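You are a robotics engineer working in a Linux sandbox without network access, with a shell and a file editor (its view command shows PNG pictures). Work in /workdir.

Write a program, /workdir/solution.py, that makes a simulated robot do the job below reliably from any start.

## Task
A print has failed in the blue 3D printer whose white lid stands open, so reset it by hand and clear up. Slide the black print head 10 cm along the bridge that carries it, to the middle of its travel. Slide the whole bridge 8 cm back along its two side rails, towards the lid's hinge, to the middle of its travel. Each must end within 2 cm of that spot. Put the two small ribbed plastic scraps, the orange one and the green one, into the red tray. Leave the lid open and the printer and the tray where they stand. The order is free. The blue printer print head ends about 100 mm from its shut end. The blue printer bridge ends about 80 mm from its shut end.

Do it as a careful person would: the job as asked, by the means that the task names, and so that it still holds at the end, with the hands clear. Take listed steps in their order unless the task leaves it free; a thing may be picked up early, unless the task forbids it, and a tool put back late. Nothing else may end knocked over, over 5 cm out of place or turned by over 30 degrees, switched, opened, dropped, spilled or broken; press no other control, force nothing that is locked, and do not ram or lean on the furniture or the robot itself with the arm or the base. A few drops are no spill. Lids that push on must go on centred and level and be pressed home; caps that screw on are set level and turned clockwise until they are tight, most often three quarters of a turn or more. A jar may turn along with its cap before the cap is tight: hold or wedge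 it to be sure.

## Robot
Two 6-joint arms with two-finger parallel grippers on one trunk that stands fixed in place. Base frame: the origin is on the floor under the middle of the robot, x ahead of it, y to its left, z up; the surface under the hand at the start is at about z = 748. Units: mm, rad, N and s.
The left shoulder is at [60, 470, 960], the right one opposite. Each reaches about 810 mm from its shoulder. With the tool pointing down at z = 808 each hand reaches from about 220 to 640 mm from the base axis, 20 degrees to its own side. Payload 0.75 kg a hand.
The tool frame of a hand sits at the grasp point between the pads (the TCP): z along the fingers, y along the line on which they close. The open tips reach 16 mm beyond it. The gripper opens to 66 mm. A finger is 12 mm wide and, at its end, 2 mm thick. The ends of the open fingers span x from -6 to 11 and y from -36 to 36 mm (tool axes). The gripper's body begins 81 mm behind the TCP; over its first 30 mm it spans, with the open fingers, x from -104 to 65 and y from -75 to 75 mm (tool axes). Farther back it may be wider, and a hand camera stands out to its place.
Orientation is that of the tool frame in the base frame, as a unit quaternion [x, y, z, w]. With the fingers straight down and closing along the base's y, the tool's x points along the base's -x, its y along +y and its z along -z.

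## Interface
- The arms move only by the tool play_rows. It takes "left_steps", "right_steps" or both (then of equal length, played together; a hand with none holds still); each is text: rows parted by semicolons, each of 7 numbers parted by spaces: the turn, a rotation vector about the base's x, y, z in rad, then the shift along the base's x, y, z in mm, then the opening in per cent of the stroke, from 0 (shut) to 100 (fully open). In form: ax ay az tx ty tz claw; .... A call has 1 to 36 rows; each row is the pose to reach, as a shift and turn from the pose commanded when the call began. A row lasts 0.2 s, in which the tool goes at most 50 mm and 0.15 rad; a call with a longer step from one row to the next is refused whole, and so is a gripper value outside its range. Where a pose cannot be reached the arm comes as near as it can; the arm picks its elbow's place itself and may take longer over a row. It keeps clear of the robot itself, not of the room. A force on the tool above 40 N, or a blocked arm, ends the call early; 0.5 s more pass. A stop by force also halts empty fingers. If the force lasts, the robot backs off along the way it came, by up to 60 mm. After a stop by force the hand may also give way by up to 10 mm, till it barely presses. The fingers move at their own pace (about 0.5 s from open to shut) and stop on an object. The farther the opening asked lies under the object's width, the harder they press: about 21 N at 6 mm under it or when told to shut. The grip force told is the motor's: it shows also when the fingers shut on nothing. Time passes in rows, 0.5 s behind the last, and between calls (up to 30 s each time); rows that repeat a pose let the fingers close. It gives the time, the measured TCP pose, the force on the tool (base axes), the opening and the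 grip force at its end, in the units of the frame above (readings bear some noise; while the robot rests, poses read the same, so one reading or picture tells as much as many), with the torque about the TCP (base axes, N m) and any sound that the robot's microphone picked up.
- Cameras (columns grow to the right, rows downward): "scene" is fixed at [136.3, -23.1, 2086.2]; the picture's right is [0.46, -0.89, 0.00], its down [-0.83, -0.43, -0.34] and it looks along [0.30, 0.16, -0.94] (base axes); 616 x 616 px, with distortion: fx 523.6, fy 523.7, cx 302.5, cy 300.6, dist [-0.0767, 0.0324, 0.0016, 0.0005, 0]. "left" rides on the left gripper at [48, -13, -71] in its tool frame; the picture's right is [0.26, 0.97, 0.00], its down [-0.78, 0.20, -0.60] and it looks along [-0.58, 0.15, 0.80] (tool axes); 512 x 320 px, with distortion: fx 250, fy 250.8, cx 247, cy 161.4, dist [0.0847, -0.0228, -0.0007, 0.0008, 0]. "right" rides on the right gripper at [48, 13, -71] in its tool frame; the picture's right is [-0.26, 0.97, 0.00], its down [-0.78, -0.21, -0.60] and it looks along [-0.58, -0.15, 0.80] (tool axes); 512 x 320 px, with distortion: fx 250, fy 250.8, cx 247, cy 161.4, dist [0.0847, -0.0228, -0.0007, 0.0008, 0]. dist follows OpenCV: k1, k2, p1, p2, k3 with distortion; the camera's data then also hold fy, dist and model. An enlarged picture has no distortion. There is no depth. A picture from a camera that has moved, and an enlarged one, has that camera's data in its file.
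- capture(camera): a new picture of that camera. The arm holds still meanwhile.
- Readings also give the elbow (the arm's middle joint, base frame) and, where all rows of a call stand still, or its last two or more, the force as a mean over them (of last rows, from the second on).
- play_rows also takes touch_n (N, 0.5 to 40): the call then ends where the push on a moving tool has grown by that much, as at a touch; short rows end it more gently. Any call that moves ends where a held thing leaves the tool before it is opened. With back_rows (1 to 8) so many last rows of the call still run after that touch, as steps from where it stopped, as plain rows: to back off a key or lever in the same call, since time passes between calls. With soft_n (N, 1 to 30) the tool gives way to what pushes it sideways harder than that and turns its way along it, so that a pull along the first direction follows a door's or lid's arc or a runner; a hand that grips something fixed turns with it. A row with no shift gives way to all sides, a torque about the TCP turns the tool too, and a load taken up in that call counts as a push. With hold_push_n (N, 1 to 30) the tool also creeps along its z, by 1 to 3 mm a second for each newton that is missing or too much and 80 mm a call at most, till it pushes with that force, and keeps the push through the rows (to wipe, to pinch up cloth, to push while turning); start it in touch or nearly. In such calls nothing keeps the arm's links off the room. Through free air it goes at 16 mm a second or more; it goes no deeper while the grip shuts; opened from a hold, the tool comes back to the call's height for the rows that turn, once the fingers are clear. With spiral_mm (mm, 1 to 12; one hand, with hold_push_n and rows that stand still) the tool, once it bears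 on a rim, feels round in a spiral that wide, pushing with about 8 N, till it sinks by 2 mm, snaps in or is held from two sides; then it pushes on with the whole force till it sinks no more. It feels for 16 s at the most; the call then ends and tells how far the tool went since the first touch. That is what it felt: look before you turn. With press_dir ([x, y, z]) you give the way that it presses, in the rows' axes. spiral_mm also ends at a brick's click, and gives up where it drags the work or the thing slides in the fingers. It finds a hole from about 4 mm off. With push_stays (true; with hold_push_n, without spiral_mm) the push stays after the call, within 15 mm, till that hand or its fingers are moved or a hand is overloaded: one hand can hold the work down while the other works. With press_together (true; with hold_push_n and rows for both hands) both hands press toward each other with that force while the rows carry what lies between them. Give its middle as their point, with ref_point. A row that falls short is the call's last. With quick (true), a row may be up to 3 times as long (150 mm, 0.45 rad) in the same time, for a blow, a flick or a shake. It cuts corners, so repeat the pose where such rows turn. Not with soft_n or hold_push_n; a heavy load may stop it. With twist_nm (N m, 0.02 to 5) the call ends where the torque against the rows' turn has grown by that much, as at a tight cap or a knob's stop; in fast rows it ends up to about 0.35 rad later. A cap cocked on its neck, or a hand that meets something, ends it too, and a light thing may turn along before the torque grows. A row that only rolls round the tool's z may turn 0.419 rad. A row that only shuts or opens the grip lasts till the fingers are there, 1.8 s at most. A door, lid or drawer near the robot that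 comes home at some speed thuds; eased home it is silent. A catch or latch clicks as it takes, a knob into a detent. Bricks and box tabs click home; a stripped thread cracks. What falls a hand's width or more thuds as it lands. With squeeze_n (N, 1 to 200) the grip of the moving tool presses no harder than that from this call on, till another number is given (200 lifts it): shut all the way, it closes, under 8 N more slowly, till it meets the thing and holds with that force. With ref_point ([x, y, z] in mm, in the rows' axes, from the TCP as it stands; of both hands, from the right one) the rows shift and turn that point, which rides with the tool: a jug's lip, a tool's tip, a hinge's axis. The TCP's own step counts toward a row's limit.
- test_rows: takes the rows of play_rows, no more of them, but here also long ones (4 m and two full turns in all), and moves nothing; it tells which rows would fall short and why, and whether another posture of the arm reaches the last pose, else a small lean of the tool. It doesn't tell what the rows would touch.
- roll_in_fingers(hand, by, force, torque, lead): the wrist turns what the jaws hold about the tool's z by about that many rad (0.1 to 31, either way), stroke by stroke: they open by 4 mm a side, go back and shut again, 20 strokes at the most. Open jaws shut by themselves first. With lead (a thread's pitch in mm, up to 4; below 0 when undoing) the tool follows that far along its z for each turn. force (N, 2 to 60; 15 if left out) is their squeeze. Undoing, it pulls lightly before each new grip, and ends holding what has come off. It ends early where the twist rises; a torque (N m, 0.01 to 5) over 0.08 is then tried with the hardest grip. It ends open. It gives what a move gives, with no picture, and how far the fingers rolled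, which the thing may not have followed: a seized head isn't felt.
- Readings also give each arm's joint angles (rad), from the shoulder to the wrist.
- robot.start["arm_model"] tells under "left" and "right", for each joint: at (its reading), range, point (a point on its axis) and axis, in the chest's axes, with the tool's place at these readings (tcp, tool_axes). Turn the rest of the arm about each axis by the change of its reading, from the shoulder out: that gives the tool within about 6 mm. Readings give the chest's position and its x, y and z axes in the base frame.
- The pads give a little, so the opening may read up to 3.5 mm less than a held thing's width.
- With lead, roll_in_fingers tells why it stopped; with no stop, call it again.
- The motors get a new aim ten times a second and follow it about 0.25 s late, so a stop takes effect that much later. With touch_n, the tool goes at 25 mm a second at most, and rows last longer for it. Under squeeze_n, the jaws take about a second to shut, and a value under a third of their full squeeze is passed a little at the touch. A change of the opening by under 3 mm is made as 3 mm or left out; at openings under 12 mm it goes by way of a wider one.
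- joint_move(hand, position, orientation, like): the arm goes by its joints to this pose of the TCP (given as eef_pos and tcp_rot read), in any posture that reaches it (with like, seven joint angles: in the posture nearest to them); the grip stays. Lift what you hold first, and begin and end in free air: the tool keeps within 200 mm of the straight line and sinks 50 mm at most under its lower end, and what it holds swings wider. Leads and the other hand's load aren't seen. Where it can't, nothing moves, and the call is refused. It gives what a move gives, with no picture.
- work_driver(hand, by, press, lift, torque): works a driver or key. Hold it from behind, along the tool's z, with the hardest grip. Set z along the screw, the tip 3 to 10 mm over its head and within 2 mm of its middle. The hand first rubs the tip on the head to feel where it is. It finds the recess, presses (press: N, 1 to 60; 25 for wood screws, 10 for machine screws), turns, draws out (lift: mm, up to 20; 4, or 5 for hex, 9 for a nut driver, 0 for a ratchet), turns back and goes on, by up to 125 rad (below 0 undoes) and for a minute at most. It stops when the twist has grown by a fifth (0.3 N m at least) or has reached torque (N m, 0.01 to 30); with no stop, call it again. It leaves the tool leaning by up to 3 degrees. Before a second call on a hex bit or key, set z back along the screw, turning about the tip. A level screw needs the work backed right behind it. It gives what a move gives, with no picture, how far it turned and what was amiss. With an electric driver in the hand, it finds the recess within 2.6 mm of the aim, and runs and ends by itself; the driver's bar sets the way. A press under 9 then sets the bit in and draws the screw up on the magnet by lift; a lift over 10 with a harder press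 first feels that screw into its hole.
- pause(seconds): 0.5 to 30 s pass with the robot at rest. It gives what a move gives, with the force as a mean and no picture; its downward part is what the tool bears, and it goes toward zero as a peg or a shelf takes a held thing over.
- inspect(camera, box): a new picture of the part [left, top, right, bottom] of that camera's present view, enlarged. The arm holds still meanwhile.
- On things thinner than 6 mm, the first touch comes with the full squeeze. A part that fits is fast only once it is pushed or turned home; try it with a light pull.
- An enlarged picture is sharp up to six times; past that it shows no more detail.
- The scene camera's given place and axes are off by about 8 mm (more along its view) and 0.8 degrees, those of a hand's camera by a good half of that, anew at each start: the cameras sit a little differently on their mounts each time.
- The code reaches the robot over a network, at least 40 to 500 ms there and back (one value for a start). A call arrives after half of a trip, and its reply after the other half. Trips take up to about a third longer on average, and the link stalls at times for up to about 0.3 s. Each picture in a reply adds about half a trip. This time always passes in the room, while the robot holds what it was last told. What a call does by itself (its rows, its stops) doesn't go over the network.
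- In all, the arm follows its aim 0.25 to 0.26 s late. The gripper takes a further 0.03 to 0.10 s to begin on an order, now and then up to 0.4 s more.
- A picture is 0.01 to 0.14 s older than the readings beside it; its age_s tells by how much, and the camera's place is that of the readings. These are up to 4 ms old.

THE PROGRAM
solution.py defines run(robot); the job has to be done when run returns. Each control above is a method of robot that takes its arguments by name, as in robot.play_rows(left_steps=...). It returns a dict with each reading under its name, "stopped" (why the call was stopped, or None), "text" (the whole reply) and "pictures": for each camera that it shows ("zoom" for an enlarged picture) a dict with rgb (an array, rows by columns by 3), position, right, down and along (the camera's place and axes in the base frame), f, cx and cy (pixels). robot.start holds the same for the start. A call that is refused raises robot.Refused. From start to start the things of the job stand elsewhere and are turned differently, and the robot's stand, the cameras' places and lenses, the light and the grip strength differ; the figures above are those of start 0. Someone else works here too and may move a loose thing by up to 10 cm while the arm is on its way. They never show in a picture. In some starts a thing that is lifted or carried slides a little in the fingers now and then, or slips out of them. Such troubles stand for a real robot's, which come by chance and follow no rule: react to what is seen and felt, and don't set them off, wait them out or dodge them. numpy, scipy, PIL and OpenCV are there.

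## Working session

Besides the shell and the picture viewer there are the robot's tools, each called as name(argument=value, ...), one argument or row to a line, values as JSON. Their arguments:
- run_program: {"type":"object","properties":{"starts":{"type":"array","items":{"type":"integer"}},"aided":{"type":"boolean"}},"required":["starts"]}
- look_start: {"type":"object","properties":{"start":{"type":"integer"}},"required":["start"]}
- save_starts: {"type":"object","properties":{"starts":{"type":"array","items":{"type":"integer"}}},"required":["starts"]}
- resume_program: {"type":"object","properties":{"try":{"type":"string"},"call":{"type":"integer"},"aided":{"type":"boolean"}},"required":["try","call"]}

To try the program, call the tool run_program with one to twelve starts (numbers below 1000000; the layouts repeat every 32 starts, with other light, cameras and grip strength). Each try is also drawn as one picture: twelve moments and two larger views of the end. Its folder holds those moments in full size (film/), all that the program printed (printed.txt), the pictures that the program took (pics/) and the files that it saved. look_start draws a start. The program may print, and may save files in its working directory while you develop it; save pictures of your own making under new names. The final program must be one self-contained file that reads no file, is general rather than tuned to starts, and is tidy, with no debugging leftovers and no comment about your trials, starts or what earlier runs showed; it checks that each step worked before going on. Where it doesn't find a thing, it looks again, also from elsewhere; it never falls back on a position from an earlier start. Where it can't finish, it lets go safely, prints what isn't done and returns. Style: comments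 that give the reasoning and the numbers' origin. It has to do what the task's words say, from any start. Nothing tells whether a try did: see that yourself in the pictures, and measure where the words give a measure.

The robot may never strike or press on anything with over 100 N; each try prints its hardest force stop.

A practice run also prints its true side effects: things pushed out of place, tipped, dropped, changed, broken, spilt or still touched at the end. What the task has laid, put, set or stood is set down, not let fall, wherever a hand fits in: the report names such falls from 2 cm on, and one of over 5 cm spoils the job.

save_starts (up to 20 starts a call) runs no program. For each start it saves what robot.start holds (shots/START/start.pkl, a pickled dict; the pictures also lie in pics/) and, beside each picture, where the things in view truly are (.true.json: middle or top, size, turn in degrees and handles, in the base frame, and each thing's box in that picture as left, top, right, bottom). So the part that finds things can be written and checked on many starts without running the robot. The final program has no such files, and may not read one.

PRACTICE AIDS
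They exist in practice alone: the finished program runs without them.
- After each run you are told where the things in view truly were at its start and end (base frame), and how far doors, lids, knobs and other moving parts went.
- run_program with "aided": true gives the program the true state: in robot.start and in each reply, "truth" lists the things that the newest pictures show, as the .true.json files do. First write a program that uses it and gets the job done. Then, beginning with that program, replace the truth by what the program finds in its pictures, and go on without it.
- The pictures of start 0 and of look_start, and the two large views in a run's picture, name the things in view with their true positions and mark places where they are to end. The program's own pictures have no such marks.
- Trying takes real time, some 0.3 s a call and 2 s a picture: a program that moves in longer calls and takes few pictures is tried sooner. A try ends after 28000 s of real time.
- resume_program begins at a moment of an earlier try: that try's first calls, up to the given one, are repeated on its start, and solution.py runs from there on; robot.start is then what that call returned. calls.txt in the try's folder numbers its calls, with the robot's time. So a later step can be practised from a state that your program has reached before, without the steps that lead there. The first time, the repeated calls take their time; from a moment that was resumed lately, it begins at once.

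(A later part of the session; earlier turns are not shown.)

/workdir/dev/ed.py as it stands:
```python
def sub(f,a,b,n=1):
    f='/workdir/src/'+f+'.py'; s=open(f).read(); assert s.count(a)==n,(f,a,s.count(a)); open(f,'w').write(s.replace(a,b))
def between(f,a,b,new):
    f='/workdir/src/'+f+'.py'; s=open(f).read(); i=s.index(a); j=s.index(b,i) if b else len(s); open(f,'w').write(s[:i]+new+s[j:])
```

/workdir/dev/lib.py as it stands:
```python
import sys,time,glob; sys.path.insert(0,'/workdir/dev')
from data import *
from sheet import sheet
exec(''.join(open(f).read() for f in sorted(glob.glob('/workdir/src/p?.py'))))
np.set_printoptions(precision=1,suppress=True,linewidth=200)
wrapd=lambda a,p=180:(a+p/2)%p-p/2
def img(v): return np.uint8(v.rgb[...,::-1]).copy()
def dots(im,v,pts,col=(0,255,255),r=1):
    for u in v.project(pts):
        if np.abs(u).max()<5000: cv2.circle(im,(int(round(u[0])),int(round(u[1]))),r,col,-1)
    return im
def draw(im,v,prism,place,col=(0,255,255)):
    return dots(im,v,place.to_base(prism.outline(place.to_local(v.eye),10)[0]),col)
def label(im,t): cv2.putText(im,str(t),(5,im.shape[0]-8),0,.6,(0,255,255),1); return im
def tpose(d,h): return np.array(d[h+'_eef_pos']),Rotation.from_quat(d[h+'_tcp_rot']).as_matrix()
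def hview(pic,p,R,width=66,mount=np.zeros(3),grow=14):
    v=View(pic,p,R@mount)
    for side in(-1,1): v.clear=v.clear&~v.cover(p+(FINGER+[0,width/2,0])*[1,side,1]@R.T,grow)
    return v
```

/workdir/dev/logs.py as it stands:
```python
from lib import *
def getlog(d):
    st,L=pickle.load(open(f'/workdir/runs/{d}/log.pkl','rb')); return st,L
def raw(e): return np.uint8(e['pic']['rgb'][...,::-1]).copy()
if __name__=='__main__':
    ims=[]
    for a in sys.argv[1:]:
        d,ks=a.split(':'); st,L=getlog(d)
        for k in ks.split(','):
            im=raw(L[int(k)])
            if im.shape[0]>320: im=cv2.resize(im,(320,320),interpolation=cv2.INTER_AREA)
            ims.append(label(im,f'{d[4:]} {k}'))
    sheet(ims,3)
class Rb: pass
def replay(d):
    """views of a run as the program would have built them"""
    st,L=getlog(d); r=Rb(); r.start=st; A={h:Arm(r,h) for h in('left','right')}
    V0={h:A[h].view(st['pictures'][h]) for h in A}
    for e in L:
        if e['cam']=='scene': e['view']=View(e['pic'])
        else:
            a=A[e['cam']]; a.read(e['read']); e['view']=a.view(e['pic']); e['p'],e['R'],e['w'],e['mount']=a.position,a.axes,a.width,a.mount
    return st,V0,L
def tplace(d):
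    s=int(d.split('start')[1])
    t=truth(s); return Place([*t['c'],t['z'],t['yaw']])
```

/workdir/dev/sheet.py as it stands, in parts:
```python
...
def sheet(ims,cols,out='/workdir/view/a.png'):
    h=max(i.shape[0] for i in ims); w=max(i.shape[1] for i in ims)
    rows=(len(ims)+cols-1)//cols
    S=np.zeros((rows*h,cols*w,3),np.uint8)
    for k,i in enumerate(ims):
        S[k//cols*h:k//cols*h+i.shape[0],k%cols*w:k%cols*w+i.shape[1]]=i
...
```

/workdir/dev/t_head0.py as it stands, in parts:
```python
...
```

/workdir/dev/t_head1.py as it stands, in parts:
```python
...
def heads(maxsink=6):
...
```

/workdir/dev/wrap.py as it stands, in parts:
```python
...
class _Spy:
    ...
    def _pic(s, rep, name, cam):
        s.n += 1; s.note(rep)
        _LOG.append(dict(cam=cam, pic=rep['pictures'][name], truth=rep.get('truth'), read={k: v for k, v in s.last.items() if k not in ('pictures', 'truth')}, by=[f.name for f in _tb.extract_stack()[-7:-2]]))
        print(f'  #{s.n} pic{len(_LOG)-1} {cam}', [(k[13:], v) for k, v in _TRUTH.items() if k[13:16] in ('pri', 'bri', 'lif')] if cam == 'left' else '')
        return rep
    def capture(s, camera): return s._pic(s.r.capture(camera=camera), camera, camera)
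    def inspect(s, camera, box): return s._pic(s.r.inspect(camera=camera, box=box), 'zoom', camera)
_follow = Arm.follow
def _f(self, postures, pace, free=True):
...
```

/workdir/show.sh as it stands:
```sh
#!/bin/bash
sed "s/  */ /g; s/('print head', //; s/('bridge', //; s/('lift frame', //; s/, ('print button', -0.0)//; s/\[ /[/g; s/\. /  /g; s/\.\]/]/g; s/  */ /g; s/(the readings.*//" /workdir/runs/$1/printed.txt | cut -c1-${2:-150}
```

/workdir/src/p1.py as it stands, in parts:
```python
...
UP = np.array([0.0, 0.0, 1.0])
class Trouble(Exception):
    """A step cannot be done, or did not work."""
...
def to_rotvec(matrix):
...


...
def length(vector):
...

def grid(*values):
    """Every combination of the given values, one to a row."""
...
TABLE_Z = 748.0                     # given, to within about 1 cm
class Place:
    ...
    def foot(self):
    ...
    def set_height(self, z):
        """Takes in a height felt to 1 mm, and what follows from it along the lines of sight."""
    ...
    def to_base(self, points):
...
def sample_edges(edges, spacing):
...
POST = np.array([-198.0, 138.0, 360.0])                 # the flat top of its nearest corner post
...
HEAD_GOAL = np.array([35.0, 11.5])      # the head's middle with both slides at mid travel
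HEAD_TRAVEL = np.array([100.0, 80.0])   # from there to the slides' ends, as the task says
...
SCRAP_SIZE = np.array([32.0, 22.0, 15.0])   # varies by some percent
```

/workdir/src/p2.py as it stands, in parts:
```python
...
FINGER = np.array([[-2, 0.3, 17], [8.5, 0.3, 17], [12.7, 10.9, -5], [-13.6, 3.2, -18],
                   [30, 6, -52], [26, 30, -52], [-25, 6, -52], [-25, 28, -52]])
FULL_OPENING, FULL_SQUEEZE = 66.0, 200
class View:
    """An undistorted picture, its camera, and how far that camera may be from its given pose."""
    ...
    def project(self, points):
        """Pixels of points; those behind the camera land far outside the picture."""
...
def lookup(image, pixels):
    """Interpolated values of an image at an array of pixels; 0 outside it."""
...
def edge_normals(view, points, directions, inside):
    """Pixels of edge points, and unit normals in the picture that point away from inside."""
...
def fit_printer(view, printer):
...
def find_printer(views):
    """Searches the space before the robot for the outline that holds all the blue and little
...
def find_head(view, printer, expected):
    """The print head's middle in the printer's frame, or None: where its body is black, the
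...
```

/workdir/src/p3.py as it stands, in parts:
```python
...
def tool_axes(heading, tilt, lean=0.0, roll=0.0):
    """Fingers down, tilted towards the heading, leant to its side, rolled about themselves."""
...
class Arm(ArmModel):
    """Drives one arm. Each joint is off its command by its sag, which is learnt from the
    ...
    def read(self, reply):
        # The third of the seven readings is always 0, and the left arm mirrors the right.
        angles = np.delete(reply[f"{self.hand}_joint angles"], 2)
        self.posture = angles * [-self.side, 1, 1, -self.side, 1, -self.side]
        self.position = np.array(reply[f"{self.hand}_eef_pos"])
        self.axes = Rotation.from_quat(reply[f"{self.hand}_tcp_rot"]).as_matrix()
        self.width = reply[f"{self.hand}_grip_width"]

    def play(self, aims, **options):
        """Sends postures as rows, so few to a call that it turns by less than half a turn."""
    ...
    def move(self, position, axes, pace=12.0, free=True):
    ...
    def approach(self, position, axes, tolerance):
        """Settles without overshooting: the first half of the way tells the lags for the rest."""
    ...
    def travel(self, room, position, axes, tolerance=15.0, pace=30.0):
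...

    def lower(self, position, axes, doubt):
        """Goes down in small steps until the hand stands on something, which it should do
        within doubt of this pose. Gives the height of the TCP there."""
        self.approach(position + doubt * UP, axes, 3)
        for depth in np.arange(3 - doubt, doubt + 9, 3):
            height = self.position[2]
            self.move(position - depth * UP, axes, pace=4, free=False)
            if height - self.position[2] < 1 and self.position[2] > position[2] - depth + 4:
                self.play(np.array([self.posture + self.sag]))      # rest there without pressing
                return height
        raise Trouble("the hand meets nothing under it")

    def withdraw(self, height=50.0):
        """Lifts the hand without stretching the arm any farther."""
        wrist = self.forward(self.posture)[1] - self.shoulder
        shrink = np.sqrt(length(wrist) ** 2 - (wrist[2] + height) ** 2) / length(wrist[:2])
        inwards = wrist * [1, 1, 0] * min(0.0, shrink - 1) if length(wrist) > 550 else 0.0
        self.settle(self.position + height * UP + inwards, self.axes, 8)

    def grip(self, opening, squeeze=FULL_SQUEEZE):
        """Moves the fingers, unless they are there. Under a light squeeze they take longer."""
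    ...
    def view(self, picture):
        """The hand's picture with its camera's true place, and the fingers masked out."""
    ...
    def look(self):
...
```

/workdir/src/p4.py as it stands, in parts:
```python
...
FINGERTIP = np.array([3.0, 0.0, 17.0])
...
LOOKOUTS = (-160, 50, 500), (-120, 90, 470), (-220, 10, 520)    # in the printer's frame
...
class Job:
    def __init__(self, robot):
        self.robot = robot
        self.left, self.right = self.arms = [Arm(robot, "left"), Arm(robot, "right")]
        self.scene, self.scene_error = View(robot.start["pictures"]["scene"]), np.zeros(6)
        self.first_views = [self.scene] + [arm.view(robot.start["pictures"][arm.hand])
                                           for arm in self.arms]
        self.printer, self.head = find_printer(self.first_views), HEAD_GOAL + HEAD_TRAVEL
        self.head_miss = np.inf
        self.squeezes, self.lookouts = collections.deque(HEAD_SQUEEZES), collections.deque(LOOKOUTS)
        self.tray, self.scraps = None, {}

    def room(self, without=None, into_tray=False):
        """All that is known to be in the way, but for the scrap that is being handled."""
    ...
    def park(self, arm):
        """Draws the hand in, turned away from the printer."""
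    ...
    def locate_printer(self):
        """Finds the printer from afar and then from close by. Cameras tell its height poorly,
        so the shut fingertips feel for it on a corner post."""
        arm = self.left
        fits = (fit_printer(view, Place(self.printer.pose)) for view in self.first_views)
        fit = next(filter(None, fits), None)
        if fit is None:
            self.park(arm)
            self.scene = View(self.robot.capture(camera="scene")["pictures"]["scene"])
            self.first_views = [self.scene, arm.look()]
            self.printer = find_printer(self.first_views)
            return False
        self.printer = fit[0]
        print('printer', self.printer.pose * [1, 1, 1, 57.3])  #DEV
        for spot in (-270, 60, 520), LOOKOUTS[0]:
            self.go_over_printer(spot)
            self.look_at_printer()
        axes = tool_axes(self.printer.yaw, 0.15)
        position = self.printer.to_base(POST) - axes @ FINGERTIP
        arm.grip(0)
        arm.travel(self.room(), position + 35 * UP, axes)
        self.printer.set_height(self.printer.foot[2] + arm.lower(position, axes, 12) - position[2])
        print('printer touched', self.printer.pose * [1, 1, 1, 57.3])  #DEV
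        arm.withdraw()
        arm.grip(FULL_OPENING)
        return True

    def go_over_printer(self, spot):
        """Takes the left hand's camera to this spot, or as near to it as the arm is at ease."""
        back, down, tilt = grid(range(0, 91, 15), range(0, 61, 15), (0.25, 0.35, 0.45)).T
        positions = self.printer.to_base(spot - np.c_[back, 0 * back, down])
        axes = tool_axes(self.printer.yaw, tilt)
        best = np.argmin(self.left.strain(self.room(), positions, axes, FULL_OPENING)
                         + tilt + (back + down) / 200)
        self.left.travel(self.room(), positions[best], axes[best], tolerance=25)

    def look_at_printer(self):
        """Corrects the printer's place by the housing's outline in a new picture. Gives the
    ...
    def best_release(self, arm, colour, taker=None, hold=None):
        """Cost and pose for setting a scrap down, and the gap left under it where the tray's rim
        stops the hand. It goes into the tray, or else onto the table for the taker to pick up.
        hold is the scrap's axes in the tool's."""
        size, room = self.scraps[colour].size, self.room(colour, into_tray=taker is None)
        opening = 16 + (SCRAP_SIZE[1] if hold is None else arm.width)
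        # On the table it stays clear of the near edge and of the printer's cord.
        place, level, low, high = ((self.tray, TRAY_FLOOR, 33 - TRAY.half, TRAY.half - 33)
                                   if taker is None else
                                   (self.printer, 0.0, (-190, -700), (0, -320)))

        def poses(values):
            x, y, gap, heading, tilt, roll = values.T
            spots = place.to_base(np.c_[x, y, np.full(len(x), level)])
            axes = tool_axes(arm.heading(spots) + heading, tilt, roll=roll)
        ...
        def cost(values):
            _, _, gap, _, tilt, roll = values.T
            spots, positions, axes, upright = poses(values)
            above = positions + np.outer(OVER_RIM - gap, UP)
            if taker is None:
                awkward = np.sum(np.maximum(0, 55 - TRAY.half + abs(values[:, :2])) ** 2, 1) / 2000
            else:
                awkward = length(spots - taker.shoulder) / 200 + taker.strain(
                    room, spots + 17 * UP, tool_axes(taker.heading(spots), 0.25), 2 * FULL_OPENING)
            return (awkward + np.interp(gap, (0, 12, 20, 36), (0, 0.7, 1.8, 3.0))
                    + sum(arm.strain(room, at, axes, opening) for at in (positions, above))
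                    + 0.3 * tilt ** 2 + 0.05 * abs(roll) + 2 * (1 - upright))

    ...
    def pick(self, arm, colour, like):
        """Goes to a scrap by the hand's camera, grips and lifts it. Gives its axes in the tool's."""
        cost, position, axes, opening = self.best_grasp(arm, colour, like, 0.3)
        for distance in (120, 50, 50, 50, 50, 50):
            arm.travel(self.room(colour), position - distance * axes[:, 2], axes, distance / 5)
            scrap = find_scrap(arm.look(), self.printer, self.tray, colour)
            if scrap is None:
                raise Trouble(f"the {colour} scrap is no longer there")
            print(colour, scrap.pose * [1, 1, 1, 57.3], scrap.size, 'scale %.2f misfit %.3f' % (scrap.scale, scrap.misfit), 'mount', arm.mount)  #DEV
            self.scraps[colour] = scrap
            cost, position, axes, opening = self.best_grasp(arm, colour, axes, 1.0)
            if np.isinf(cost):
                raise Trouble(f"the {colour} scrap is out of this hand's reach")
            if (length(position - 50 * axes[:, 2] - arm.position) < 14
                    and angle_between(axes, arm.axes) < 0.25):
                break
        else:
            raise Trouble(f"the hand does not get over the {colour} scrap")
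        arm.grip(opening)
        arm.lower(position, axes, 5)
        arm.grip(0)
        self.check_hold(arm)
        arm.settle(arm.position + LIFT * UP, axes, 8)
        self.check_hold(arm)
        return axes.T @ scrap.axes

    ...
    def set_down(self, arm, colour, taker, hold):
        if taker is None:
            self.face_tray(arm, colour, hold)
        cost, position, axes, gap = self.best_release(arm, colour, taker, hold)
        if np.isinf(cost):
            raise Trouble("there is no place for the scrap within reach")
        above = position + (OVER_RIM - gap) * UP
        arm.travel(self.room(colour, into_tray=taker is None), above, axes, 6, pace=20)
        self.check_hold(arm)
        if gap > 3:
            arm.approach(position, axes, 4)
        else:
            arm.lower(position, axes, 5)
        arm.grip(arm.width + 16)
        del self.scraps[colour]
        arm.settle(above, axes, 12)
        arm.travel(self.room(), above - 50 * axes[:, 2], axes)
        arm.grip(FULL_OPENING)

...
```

View /workdir/runs/016_start240/film.png

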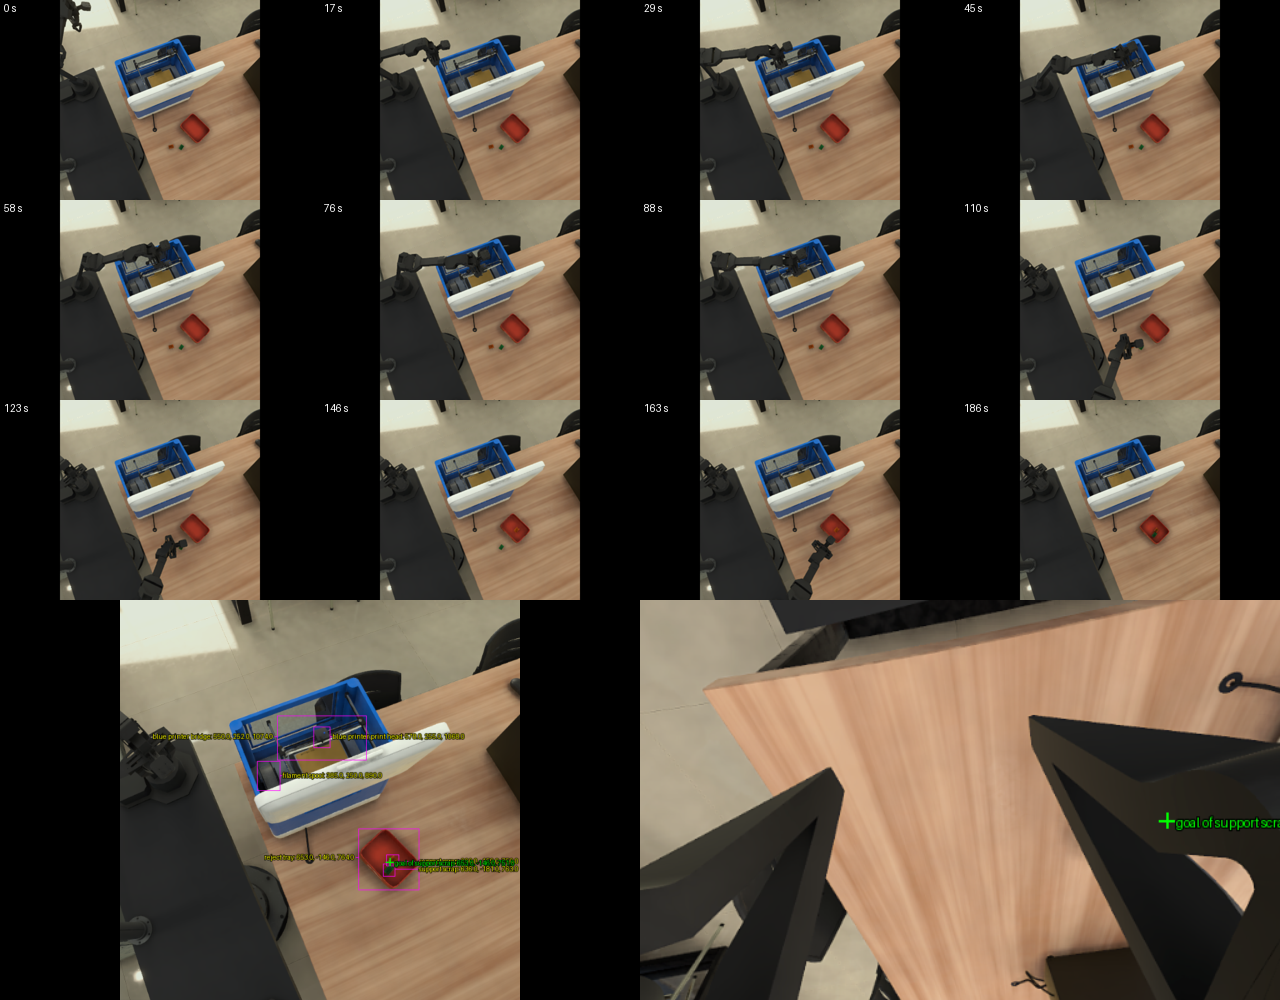

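```bash
cd /workdir/dev && python - <<'EOF'
from ed import *
between('p3','    def lower(self','    def withdraw','''    def lower(self, position, axes, above, below):
        """Feels its way down in small steps, from so far above this pose to so far below it.
        Gives the TCP's height where the hand comes to stand on something, or else None."""
        self.approach(position + above * UP, axes, 3)
        for depth in np.arange(3 - above, below + 1.5, 3):
            height = self.position[2]
            self.move(position - depth * UP, axes, pace=4, free=False)
            if height - self.position[2] < 1 and self.position[2] > position[2] - depth + 4:
                self.play(np.array([self.posture + self.sag]))      # rest there without pressing
                return height
        return None

''')
sub('p4','''        arm.lower(position, axes, 5)
        arm.grip(0)''','''        arm.lower(position, axes, 8, 13)
        arm.grip(0)''')
sub('p4','''        if gap > 3:
            arm.approach(position, axes, 4)
        else:
            arm.lower(position, axes, 5)
''','''        # It may come to rest early, on the other scrap. A planned gap keeps the hand off the rim.
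        arm.lower(position, axes, max(21 - gap, 9), 0 if gap > 3 else 13)
''')
sub('p4','''            return (awkward + np.interp(gap''','''            for other in others:
                awkward += np.interp(length(spots - other.foot), (30, 55), (0.8, 0))
            return (awkward + np.interp(gap''')
sub('p4','''        opening = 16 + (SCRAP_SIZE[1] if hold is None else arm.width)
''','''        others = [scrap for name, scrap in self.scraps.items() if name != colour]
        opening = 16 + (SCRAP_SIZE[1] if hold is None else arm.width)
''')
between('p4','        arm = self.left\n        fits = (fit_printer','    def go_over_printer','''        arm, guess = self.left, find_printer(self.first_views)
        fit = next(filter(None, (fit_printer(view, guess) for view in self.first_views)), None)
        self.printer = guess if fit is None else fit[0]
        if fit is None:
            self.park(arm)
            self.scene = View(self.robot.capture(camera="scene")["pictures"]["scene"])
            self.first_views = [self.scene, arm.look()]
            return False
        print('printer', self.printer.pose * [1, 1, 1, 57.3])  #DEV
        for spot in (-270, 60, 520), LOOKOUTS[0]:
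            self.go_over_printer(spot)
            self.look_at_printer()
        axes = tool_axes(self.printer.yaw, 0.15)
        position = self.printer.to_base(POST + (TABLE_Z - self.printer.foot[2]) * UP)
        position -= axes @ FINGERTIP
        arm.grip(0)
        arm.travel(self.room(), position + 45 * UP, axes)
        height = arm.lower(position, axes, 20, 25)
        if height is None:
            raise Trouble("the fingertips have missed the printer's corner post")
        self.printer.set_height(TABLE_Z + height - position[2])
        print('printer touched', self.printer.pose * [1, 1, 1, 57.3])  #DEV
        arm.withdraw()
        arm.grip(FULL_OPENING)
        return True

''')
sub('p4','''        self.printer, self.head = find_printer(self.first_views), HEAD_GOAL + HEAD_TRAVEL
        self.head_miss = np.inf
''','''        self.printer, self.head, self.head_miss = None, HEAD_GOAL + HEAD_TRAVEL, np.inf
''')
EOF
python t_head0.py; cat > t_head6.py <<'EOF'
from t_head1 import *
import io,contextlib
R=[]
for e in heads():
    if not e['high'] or e['h'][0]>70: continue
    with contextlib.redirect_stdout(io.StringIO()) as o: f=find_head(e['view'],e['P'],e['h'])
    R.append(f-e['h'])
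R=np.array(R); print(len(R),R.mean(0),R.std(0),R.min(0),R.max(0))
EOF
python t_head6.py; cd ..; for s in 31 226 227 233 236 237 238 240 241 242 243; do ./show.sh 016_start$s | grep -E -B2 "HEAD" | grep -E "pic|HEAD" | tail -2 | tr '\n' ' '; echo; done
```

```text
7 [-0.3 -0.1] [2.  1.1] [-4.6 -1.7] [2.2 1.8]
 #54 pic8 left [94.4), 80.2), 1.5)] HEAD [97.7 82.1] fit 1.05 second 0.81 
 #53 pic8 left [99.3), 80.9), 1.4)] HEAD [98.4 83.2] fit 1.05 second 0.74 
 #54 pic8 left [95.9), 82.4), 1.6)] HEAD [95.1 82.3] fit 0.98 second 0.79 
 #54 pic8 left [88.4), 82.7), 1.7)] HEAD [95.7 74.8] fit 0.87 second 0.63 
 #55 pic8 left [99.6), 82.4), 1.6)] HEAD [99.1 82.9] fit 0.80 second 0.70 
 #55 pic8 left [93.9), 84.1), 1.4)] HEAD [93.2 87.8] fit 0.91 second 0.73 
 #54 pic8 left [96.6), 87.8), 1.5)] HEAD [96.3 90 ] fit 0.96 second 0.81 
 #66 pic10 left [101.2), 83.4), 1.9)] HEAD [103.9 82.8] fit 0.94 second 0.80 
 #52 pic8 left [98.2), 74.9), 1.5)] HEAD [93.3 79.5] fit 1.11 second 0.81 
 #51 pic8 left [100.6), 78.5), 1.4)] HEAD [99.5 78.8] fit 0.98 second 0.70 
 #50 pic8 left [94.1), 78.7), 1.7)] HEAD [95.4 79.1] fit 1.12 second 0.82 Traceback (most recent call last):
  File "/workdir/dev/t_head0.py", line 6, in <module>
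    st,V0,L=replay(d); P=tplace(d); P.covariance=np.diag(np.square([4,4,1.5,.015]))
                         ~~~~~~^^^
  File "/workdir/dev/logs.py", line 26, in tplace
    t=truth(s); return Place([*t['c'],t['z'],t['yaw']])
  File "/workdir/dev/data.py", line 11, in truth
    T=things(s); g=lambda n:[x for x in T if x['name']==n]
  File "/workdir/dev/data.py", line 7, in things
    for x in json.load(open(f'/workdir/shots/{s}/pics/000_{c}.true.json'))['things']:
                       ~~~~^^^^^^^^^^^^^^^^^^^^^^^^^^^^^^^^^^^^^^^^^^^^^^
FileNotFoundError: [Errno 2] No such file or directory: '/workdir/shots/226/pics/000_scene.true.json'
```

```bash
cd /workdir/dev && python - <<'EOF'
s=open('wrap.py').read()
s=s.replace("by=[f.name","job=copy.deepcopy({k: getattr(getattr(_JOB[0], k), '__dict__', None) for k in ('printer', 'tray')}), by=[f.name")
s=s.replace("_follow = Arm.follow","_JOB = []; _init = Job.__init__\ndef _i(self, robot): _JOB.append(self); _init(self, robot)\nJob.__init__ = _i\n_follow = Arm.follow")
open('wrap.py','w').write(s)
EOF
../show.sh 016_start233 170 | grep -E "printer|HEAD|pic|width" | head -42; python logs.py 016_start233:2,4,8 016_start236:8 016_start241:8 016_start240:10
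```

```text
printer [529.8 216.6 747.9 3.5]
 #2 pic0 left [0.0), 160.0), 0.4)]
printer [530.8 225.3 746.4 3.4] cam [-0.2 -1.6 1.6 2.5 1 -2.3] mount [-9.2 6.6 9.6]
HEAD [-2.3 160 ] fit 1.05 second 0.84
 #4 pic1 left [0.0), 160.0), 0.4)]
printer [531 226.4 746.8 3.5] cam [-0.2 -0.7 -0.7 2.7 1.5 -1.9] mount [-8.7 6.2 10 ]
HEAD [-3.1 160.3] fit 1.08 second 0.85
printer touched [531.1 225.5 749.5 3.5]
 #18 pic2 left [0.0), 160.0), 0.6)]
printer [531.1 225.7 749.5 3.6] cam [-0.1 0.1 -0 2.6 1.1 -2 ] mount [-8.4 6.4 10.2]
HEAD [-1.6 161.2] fit 1.12 second 0.85
 #20 pic3 left [0.0), 160.0), 0.6)]
printer [531.2 225.9 749.5 3.6] cam [-0 0 0.3 3.2 1.3 -2.1] mount [-8.7 6.2 10 ]
HEAD [-0.4 159.5] fit 1.14 second 0.77
width 31.0
 #30 pic4 left [0.0), 122.8), 0.8)]
printer [531.4 225.6 749.5 3.7] cam [-0.2 0.9 0.1 2 2.2 -1.1] mount [0.4 -3.5 -9.7]
HEAD [-3 115.6] fit 1.00 second 0.80
 #32 pic5 left [0.0), 122.8), 0.8)]
printer [532.1 225.3 749.5 3.6] cam [-1 0.7 -1.5 2.9 3.4 -0.6] mount [0.7 -3.6 -10 ]
HEAD [-2.6 116.2] fit 0.80 second 0.54
width 43.5
 #42 pic6 left [52.2), 124.7), 1.2)]
printer [532.3 225.1 749.6 3.7] cam [-0.2 0.9 0.1 2.1 2.2 -1.2] mount [0.6 -3.5 -9.5]
HEAD [63.1 118 ] fit 0.99 second 0.80
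 #44 pic7 left [52.2), 124.7), 1.2)]
printer [532.4 225 749.5 3.7] cam [-0.3 0.7 0.8 2.2 3.2 -1.1] mount [0.2 -3.2 -9.2]
HEAD [55.9 119.3] fit 0.74 second 0.61
width 45.4
 #54 pic8 left [88.4), 82.7), 1.7)]
printer [532.6 225 749.6 3.7] cam [-0.2 0 -0.5 1.9 2.4 -1 ] mount [-0.2 -3.9 -11.9]
HEAD [95.7 74.8] fit 0.87 second 0.63
 #56 pic9 scene 
 #57 pic10 scene 
 #58 r pick to [404 -159 886] err [-2.8 -1.7 -7.4] way ++---+ lead [-3 5 -13 5 -6 -5] F [-9 -11 1] w 65.9 bend 1.42
 #59 pic11 right 
 #60 r pick to [424 -161 817] err [0.6 0 -1.8] way -+-+-- lead [-9 0 -10 15 -5 -17] F [-11 -9 3] w 65.9 bend 1.42
 #61 pic12 right 
 #71 pic13 right 
 #81 pic14 scene 
 #82 pic15 scene 
 #83 r pick to [349 -259 887] err [1.4 -7.7 -6.8] way ++-+-- lead [9 15 -18 -3 -2 6] F [-9 -7 1] w 65.9 bend 1.88
```

View /workdir/view/a.png

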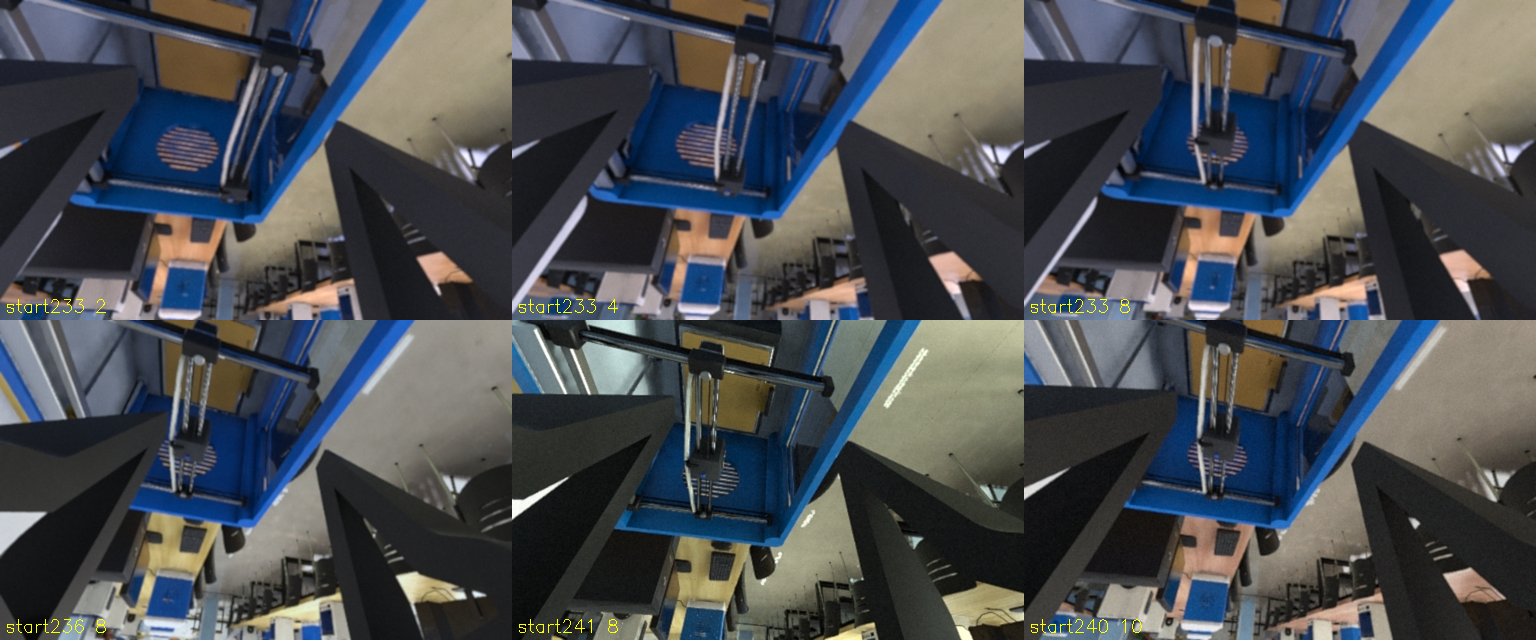

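```bash
cd /workdir/dev && cat > t_mount.py <<'EOF'
from logs import *
import os
points, directions = sample_edges(FINGER[[[0, 1], [1, 2], [0, 3]]], 2.0)
steps=np.arange(-12,12.1,1.0); G=grid(steps,steps,2*steps)
def scores(view,position,axes):
    shifts=G@view.axes.T; out=np.zeros((4,len(G)))
    logs=np.log(view.rgb+8)
    sat=logs.max(-1)-logs.min(-1)
    fing=np.clip((0.7-sat)/0.3,0,1)
    dark=fing*np.clip((130-view.rgb.max(-1))/40,0,1)
    for side in(-1,1):
        frame=(axes*[1,side,1]).T; tips=position+(points+[0,33,0])@frame
        _,normals=edge_normals(view,tips,directions@frame,tips.mean(0))
        px=view.project(tips-shifts[:,None])
        step=lookup(logs,px+1.5*normals)-lookup(logs,px-1.5*normals)
        c=np.tanh(step.max(-1))
        nb=1-lookup(view.blue,px-3*normals); dk=lookup(dark,px-3*normals)
        out[0]+=c.mean(1)/2; out[1]+=(c*nb).mean(1)/2; out[2]+=(c*dk).mean(1)/2; out[3]+=(np.tanh(2*step.max(-1))+dk-1).mean(1)/2
    return out
if __name__=='__main__':
  bad=np.zeros((4,2)); n=0
  for d in sorted(os.listdir('../runs')):
    if int(d[:3])<14 or not os.path.exists(f'../runs/{d}/log.pkl'): continue
    st,L=getlog(d)
    for h in('left','right'):
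        P=[(st['pictures'][h],st)]+[(e['pic'],e['read']) for e in L if e['cam']==h and e['read'][h+'_grip_width']>65][:14]
        S=[]
        for pic,rd in P:
            p,R=tpose(rd,h); S.append(scores(View(pic,p),p,R))
        S=np.array(S); pr=0.0001*length(G)**2
        ref=G[np.argmax(S.mean(0)[3]-pr)]
        single=length((G[np.argmax(S-pr,-1)]-ref)*[1,1,.5])>3
        cum=length((G[np.argmax(np.cumsum(S,0)/np.arange(1,len(S)+1)[:,None,None]-pr,-1)]-ref)*[1,1,.5])>3
        bad[:,0]+=single.sum(0); bad[:,1]+=cum.sum(0); n+=len(S)
        print(d,h,len(S),ref,single.sum(0),cum.sum(0))
  print(n,bad.T)
EOF
time python t_mount.py
```

```text
014_start15 left 8 [-2.  1.  8.] [0 0 0 0] [0 0 0 0]
014_start15 right 7 [ 1.  1. 10.] [0 0 0 0] [0 0 0 0]
014_start29 left 15 [-2.  4.  4.] [0 0 0 0] [0 0 0 0]
014_start29 right 4 [-1.  3.  0.] [0 0 0 0] [0 0 0 0]
014_start4 left 12 [-2.  2.  4.] [1 0 0 0] [0 0 0 0]
014_start4 right 1 [6. 0. 8.] [0 0 0 0] [0 0 0 0]
014_start6 left 15 [ 2. -1.  2.] [0 0 0 0] [0 0 0 0]
014_start6 right 1 [ 1. -6.  0.] [0 0 0 0] [0 0 0 0]
015_start29 left 14 [-2.  4.  4.] [4 4 4 4] [0 0 0 0]
015_start29 right 3 [-2.  4. -2.] [0 0 0 0] [0 0 0 0]
015_start31 left 15 [ 2. -5. -2.] [4 4 4 4] [0 0 0 0]
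015_start31 right 1 [-1.  3.  6.] [0 0 0 0] [0 0 0 0]
015_start6 left 15 [ 2. -1.  0.] [1 1 1 0] [0 0 0 0]
015_start6 right 1 [ 1. -6.  0.] [0 0 0 0] [0 0 0 0]
015_start8 left 14 [-4.  2.  8.] [4 1 1 1] [0 0 0 0]
015_start8 right 1 [ 1. -3. -6.] [0 0 0 0] [0 0 0 0]
016_start226 left 10 [4. 3. 2.] [5 5 5 6] [4 4 4 0]
016_start226 right 7 [-1.  2.  4.] [0 0 0 0] [0 0 0 0]
016_start227 left 10 [-2. -2.  6.] [1 0 0 1] [0 0 0 0]
016_start227 right 5 [-8.  0.  2.] [0 0 0 0] [0 0 0 0]
016_start233 left 10 [ 4.  2. 14.] [8 3 3 4] [5 0 0 0]
016_start233 right 7 [ 2. -1. -8.] [0 0 0 0] [0 0 0 0]
016_start236 left 15 [ 1.  1. -6.] [2 2 2 0] [0 0 0 0]
016_start236 right 1 [ 2. -1. -4.] [0 0 0 0] [0 0 0 0]
016_start237 left 12 [-3.  1.  4.] [3 3 3 2] [0 0 0 0]
016_start237 right 3 [2. 1. 0.] [0 0 0 0] [0 0 0 0]
016_start238 left 12 [-1.  2.  4.] [4 4 5 3] [4 4 4 3]
016_start238 right 3 [ 3. -6. -2.] [0 0 0 0] [0 0 0 0]
016_start240 left 12 [ 4.  0. 18.] [8 9 9 8] [9 9 9 2]
016_start240 right 5 [ 7. -1. -6.] [0 0 1 0] [0 0 0 0]
016_start241 left 12 [0. 4. 2.] [3 3 3 3] [1 2 2 1]
016_start241 right 5 [-2.  4.  8.] [0 0 0 0] [0 0 0 0]
016_start242 left 10 [-6.  4.  2.] [2 2 2 2] [0 0 0 0]
016_start242 right 5 [ 3. -1.  8.] [0 0 0 0] [0 0 0 0]
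016_start243 left 10 [ 0. -3. 14.] [4 3 3 2] [2 2 2 2]
016_start243 right 5 [ 0. -5.  0.] [0 0 0 1] [0 0 0 1]
016_start244 left 7 [ 2. -2.  2.] [0 0 0 0] [0 0 0 0]
016_start244 right 1 [ 3. -4. -6.] [1 1 0 0] [1 1 0 0]
016_start31 left 14 [ 2. -5. -2.] [3 3 3 2] [0 0 0 0]
016_start31 right 1 [-1.  3.  6.] [0 0 0 0] [0 0 0 0]
309 [[58. 48. 49. 43.]
 [26. 22. 21.  9.]]
real	0m55.259s
user	0m55.610s
sys	0m4.171s
```

```bash
cd /workdir/dev && cat > t_mount2.py <<'EOF'
from t_mount import *
bad=np.zeros(4); n=0; ims=[]
for d in sorted(os.listdir('../runs')):
    if int(d[:3])<14 or not os.path.exists(f'../runs/{d}/log.pkl'): continue
    st,L=getlog(d)
    for h in('left','right'):
        P=[(st['pictures'][h],st)]+[(e['pic'],e['read']) for e in L if e['cam']==h and e['read'][h+'_grip_width']>65][:14]
        S=[]; mx=0
        for i,(pic,rd) in enumerate(P):
            mx=np.maximum(mx,pic['rgb'])
            p,R=tpose(rd,h); v=View({**pic,'rgb':mx},p); S.append(scores(v,p,R))
            if i==2 and h=='left' and d[:3]=='016': keep=(v,p,R)
        S=np.array(S); pr=0.0001*length(G)**2
        ref=G[np.argmax(S[-1][3]-pr)]
        single=length((G[np.argmax(S-pr,-1)]-ref)*[1,1,.5])>3
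        bad+=single.sum(0); n+=len(S)
        if single.any() or d[:3]=='016' and h=='left': print(d,h,len(S),ref,single.sum(0),np.flatnonzero(single[:,0]),np.flatnonzero(single[:,3]))
        if h=='left' and d[:3]=='016':
            v,p,R=keep; im=img(v)
            for side in(-1,1): dots(im,v,p+(points+[0,33,0])@(R*[1,side,1]).T-v.axes@G[np.argmax(S[2][3]-pr)])
            ims.append(label(im[20:260,40:440],d))
print(n,bad); sheet(ims,4)
EOF
time python t_mount2.py
```

```text
016_start226 left 10 [4. 3. 2.] [0 0 0 0] [] []
016_start227 left 10 [-3. -1.  6.] [0 0 0 0] [] []
016_start233 left 10 [ 3.  3. 16.] [0 0 1 0] [] []
016_start236 left 15 [ 0.  2. -8.] [0 0 0 0] [] []
016_start237 left 12 [-3.  2.  2.] [0 0 0 0] [] []
016_start238 left 12 [-2.  4.  0.] [1 1 1 1] [7] [7]
016_start240 left 12 [ 1.  3. 10.] [1 1 1 0] [1] []
016_start241 left 12 [0. 5. 2.] [0 0 0 0] [] []
016_start242 left 10 [-6.  5.  0.] [0 0 0 0] [] []
016_start243 left 10 [ 0. -1. 12.] [9 9 9 9] [0 1 2 3 4 5 6 7 8] [0 1 2 3 4 5 6 7 8]
016_start243 right 5 [ 0. -5.  0.] [0 0 0 1] [] [0]
016_start244 left 7 [ 1. -2.  4.] [0 0 0 0] [] []
016_start244 right 1 [ 3. -4. -6.] [1 1 0 0] [0] []
016_start31 left 14 [ 2. -4. -4.] [0 0 0 0] [] []
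309 [12. 12. 12. 11.]
real	0m50.253s
user	0m51.174s
sys	0m3.478s
```

View /workdir/view/a.png

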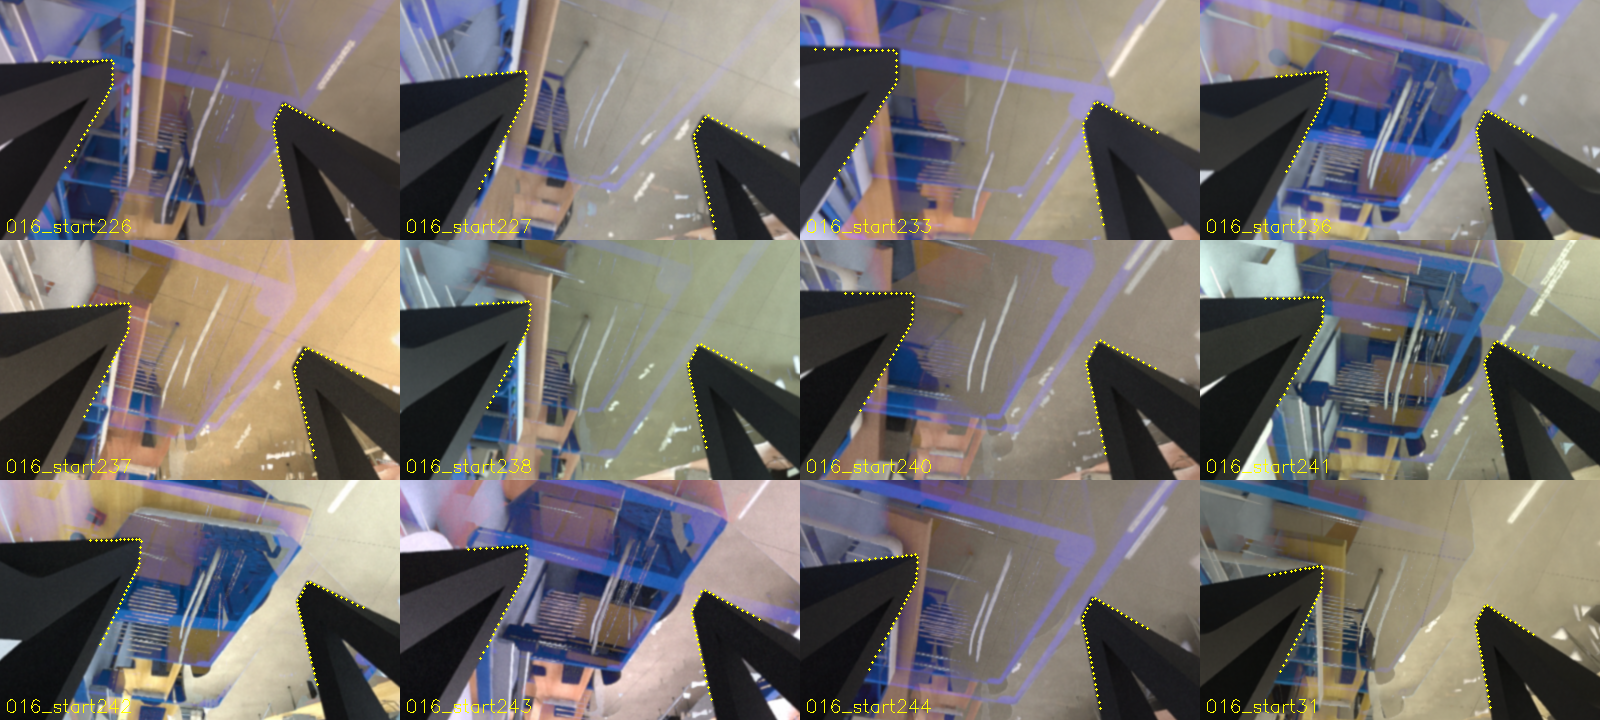

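```bash
cd /workdir/dev && cat > t_mount3.py <<'EOF'
from t_mount import *
for d in ('016_start243','016_start240','016_start238'):
    st,L=getlog(d); h='left'
    P=[(st['pictures'][h],st)]+[(e['pic'],e['read']) for e in L if e['cam']==h and e['read'][h+'_grip_width']>65][:14]
    mx=0; print(d)
    for pic,rd in P:
        p,R=tpose(rd,h); v=View(pic,p); mx=np.maximum(mx,pic['rgb']); pr=0.0001*length(G)**2
        s=scores(v,p,R)[3]-pr; s2=scores(View({**pic,'rgb':mx},p),p,R)[3]-pr
        print((v.eye-p)@R, np.degrees(to_rotvec(R.T@v.axes)), rd[h+'_grip_width'], G[np.argmax(s)],'%.2f'%s.max(), G[np.argmax(s2)],'%.2f'%s2.max(), pic.get('age_s'))
EOF
python t_mount3.py
```

```text
016_start243
[ 48.5 -12.5 -71.2] [-31.  -24.   72.6] 65.9 [-3.  0.  6.] 0.86 [-3.  0.  6.] 0.86 0.026
[ 48.5 -12.6 -71.2] [-31.2 -24.   72.3] 65.9 [-3.  0.  6.] 0.63 [-3.  0.  6.] 0.93 0.036
[ 47.6 -12.8 -71. ] [-31.  -24.   72.5] 65.9 [ 0. -2. 12.] 0.77 [-2.  0.  4.] 0.93 0.045
[ 48.1 -13.6 -71.9] [-31.1 -24.2  72.5] 65.9 [ 1. -2. 12.] 0.73 [-2.  0.  6.] 0.81 0.018
[ 48.6 -12.7 -70.2] [-31.  -24.1  72.4] 65.9 [ 0. -2. 14.] 0.59 [-3.  1.  4.] 0.85 0.015
[ 48.6 -12.6 -70.8] [-31.  -24.   72.5] 65.9 [ 0. -1. 12.] 0.68 [-3.  0.  6.] 0.89 0.035
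[ 48.4 -13.  -70.7] [-31.1 -24.2  72.4] 65.9 [ 0. -2. 12.] 0.62 [-2.  1.  4.] 0.82 0.023
[ 48.7 -13.  -71.3] [-31.  -24.   72.4] 65.6 [ 0. -1. 12.] 0.72 [-2.  0.  6.] 0.82 0.017
[ 48.7 -13.4 -69.2] [-31.1 -24.1  72.4] 65.6 [ 0. -1. 12.] 0.55 [-2.  1.  4.] 0.77 0.021
[ 49.  -12.9 -71.4] [-31.  -24.1  72.5] 65.9 [ 0. -1. 12.] 0.70 [ 0. -1. 12.] 0.74 0.033
016_start240
[ 48.6 -13.  -71.2] [-31.3 -24.1  72.5] 66.0 [ 1.  3. 10.] 0.70 [ 1.  3. 10.] 0.70 0.033
[ 48.  -14.4 -71.3] [-31.3 -24.4  72.4] 66.0 [ 5.  0. 18.] 0.68 [ 3.  2. 10.] 0.76 0.053
[ 47.7 -13.5 -70.9] [-31.1 -24.1  72.5] 66.0 [2. 3. 8.] 0.75 [2. 3. 8.] 0.82 0.057
[ 48.2 -13.6 -71.3] [-31.3 -24.3  72.4] 66.0 [2. 3. 8.] 0.71 [2. 3. 8.] 0.80 0.048
[ 48.3 -12.6 -70. ] [-31.3 -24.3  72.4] 66.0 [1. 3. 8.] 0.68 [1. 3. 8.] 0.83 0.043
[ 49.3 -12.4 -72.1] [-31.1 -24.1  72.5] 66.0 [ 3.  1. 18.] 0.65 [ 0.  3. 10.] 0.76 0.056
[ 48.3 -12.7 -70.9] [-31.1 -24.3  72.3] 66.0 [ 3.  0. 18.] 0.62 [1. 3. 8.] 0.84 0.039
[ 49.1 -12.9 -71.9] [-31.2 -24.1  72.5] 66.0 [ 1.  3. 10.] 0.69 [ 1.  3. 10.] 0.82 0.055
[ 48.1 -13.  -70. ] [-31.3 -24.2  72.4] 66.0 [1. 3. 8.] 0.54 [1. 3. 8.] 0.81 0.048
[ 48.8 -13.2 -71.3] [-31.2 -24.1  72.5] 65.7 [ 1.  3. 10.] 0.66 [ 1.  3. 10.] 0.82 0.042
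[ 47.9 -12.9 -70.2] [-31.3 -24.4  72.3] 65.7 [ 4.  0. 16.] 0.52 [1. 3. 8.] 0.75 0.031
[ 48.9 -13.  -71.5] [-31.1 -23.9  72.4] 66.0 [ 1.  3. 10.] 0.66 [ 1.  3. 10.] 0.80 0.034
016_start238
[ 48.6 -13.1 -71. ] [-31.2 -24.   72.4] 66.1 [-2.  3.  0.] 0.81 [-2.  3.  0.] 0.81 0.029
[ 48.5 -13.6 -71. ] [-31.1 -24.3  72.7] 66.1 [ 1.  0. 10.] 0.63 [-1.  3.  0.] 0.77 0.032
[ 47.9 -13.  -70.8] [-31.1 -24.   72.6] 66.1 [-1.  2.  2.] 0.63 [-2.  3.  0.] 0.75 0.046
[ 48.7 -13.5 -71.2] [-31.1 -24.1  72.5] 65.8 [1. 1. 8.] 0.69 [-1.  3.  0.] 0.77 0.036
[ 48.4 -12.5 -70.2] [-31.2 -24.   72.3] 65.8 [-2.  3.  0.] 0.55 [-2.  3.  0.] 0.79 0.038
[ 49.2 -12.6 -72.3] [-31.  -24.   72.4] 66.1 [-2.  2.  4.] 0.65 [-2.  3.  2.] 0.73 0.029
[ 48.1 -13.3 -70.4] [-31.2 -24.   72.4] 66.1 [1. 0. 8.] 0.55 [-2.  3.  0.] 0.72 0.037
[ 48.6 -12.9 -71.3] [-31.1 -23.9  72.5] 66.1 [0. 1. 8.] 0.69 [0. 1. 8.] 0.72 0.041
[ 48.3 -13.  -71. ] [-31.1 -24.   72.4] 66.1 [ 1. -3. 12.] 0.46 [-2.  3.  0.] 0.76 0.037
[ 49.1 -12.7 -71.3] [-31.  -24.   72.5] 66.1 [-2.  3.  2.] 0.67 [-2.  3.  2.] 0.73 0.035
[ 48.6 -14.  -70.8] [-31.2 -24.   72.4] 66.1 [-1.  3.  0.] 0.77 [-1.  3.  0.] 0.85 0.042
[ 49.2 -13.1 -70.4] [-31.  -24.1  72.4] 66.1 [-2.  3.  2.] 0.85 [-2.  4.  0.] 0.87 0.032
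```

```bash
cd /workdir/dev && cat > t_mount4.py <<'EOF'
from t_mount import *
def scores(view,position,axes):
    shifts=G@view.axes.T; out=np.zeros((4,len(G)))
    for side in(-1,1):
        frame=(axes*[1,side,1]).T; tips=position+(points+[0,33,0])@frame
        _,normals=edge_normals(view,tips,directions@frame,tips.mean(0))
        px=view.project(tips-shifts[:,None])
        b=view.rgb.max(-1); o,i=lookup(b,px+1.5*normals),lookup(b,px-1.5*normals)
        o2,i2=lookup(b,px+2.5*normals),lookup(b,px-2.5*normals)
        out[0]+=np.tanh((o-i)/30).mean(1)/2; out[1]+=np.tanh((o-i)/50).mean(1)/2; out[2]+=np.tanh(3*np.log((o+40)/(i+40))).mean(1)/2; out[3]+=np.tanh(3*np.log((o2+40)/(i2+40))).mean(1)/2
    return out
M=[]
for d in sorted(os.listdir('../runs')):
    if int(d[:3])<14 or not os.path.exists(f'../runs/{d}/log.pkl'): continue
    st,L=getlog(d)
    for h in('left','right'):
        P=[(st['pictures'][h],st)]+[(e['pic'],e['read']) for e in L if e['cam']==h and e['read'][h+'_grip_width']>65][:14]
        S=[]; mx=0
        for i,(pic,rd) in enumerate(P):
            mx=np.maximum(mx,pic['rgb'])
            p,R=tpose(st,h); v=View({**st['pictures'][h],'rgb':mx},p); S.append(scores(v,p,R))
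        S=np.array(S)-0.0001*length(G)**2
        ref=G[np.argmax(S[:4].mean((0,1)))]; near=length((G-ref)*[1,1,.5])<4
        m=S[...,near].max(-1)-S[...,~near].max(-1); M.extend(m[1:])
        if len(m)>1 and m[1:].min()<0.05: print(d,h,ref,np.int32(100*m[1:].min(0)))
M=np.array(M); print(np.int32(100*np.percentile(M,[0,2,10,50],axis=0)))
EOF
time python t_mount4.py
```

```text
016_start226 left [4. 4. 0.] [ 6 13 10 -2]
016_start238 left [-2.  3.  0.] [10 14  9  1]
[[ 6 10  9 -2]
 [10 13 11  2]
 [16 17 14 11]
 [26 26 23 17]]
real	0m26.123s
user	0m26.817s
sys	0m2.958s
```

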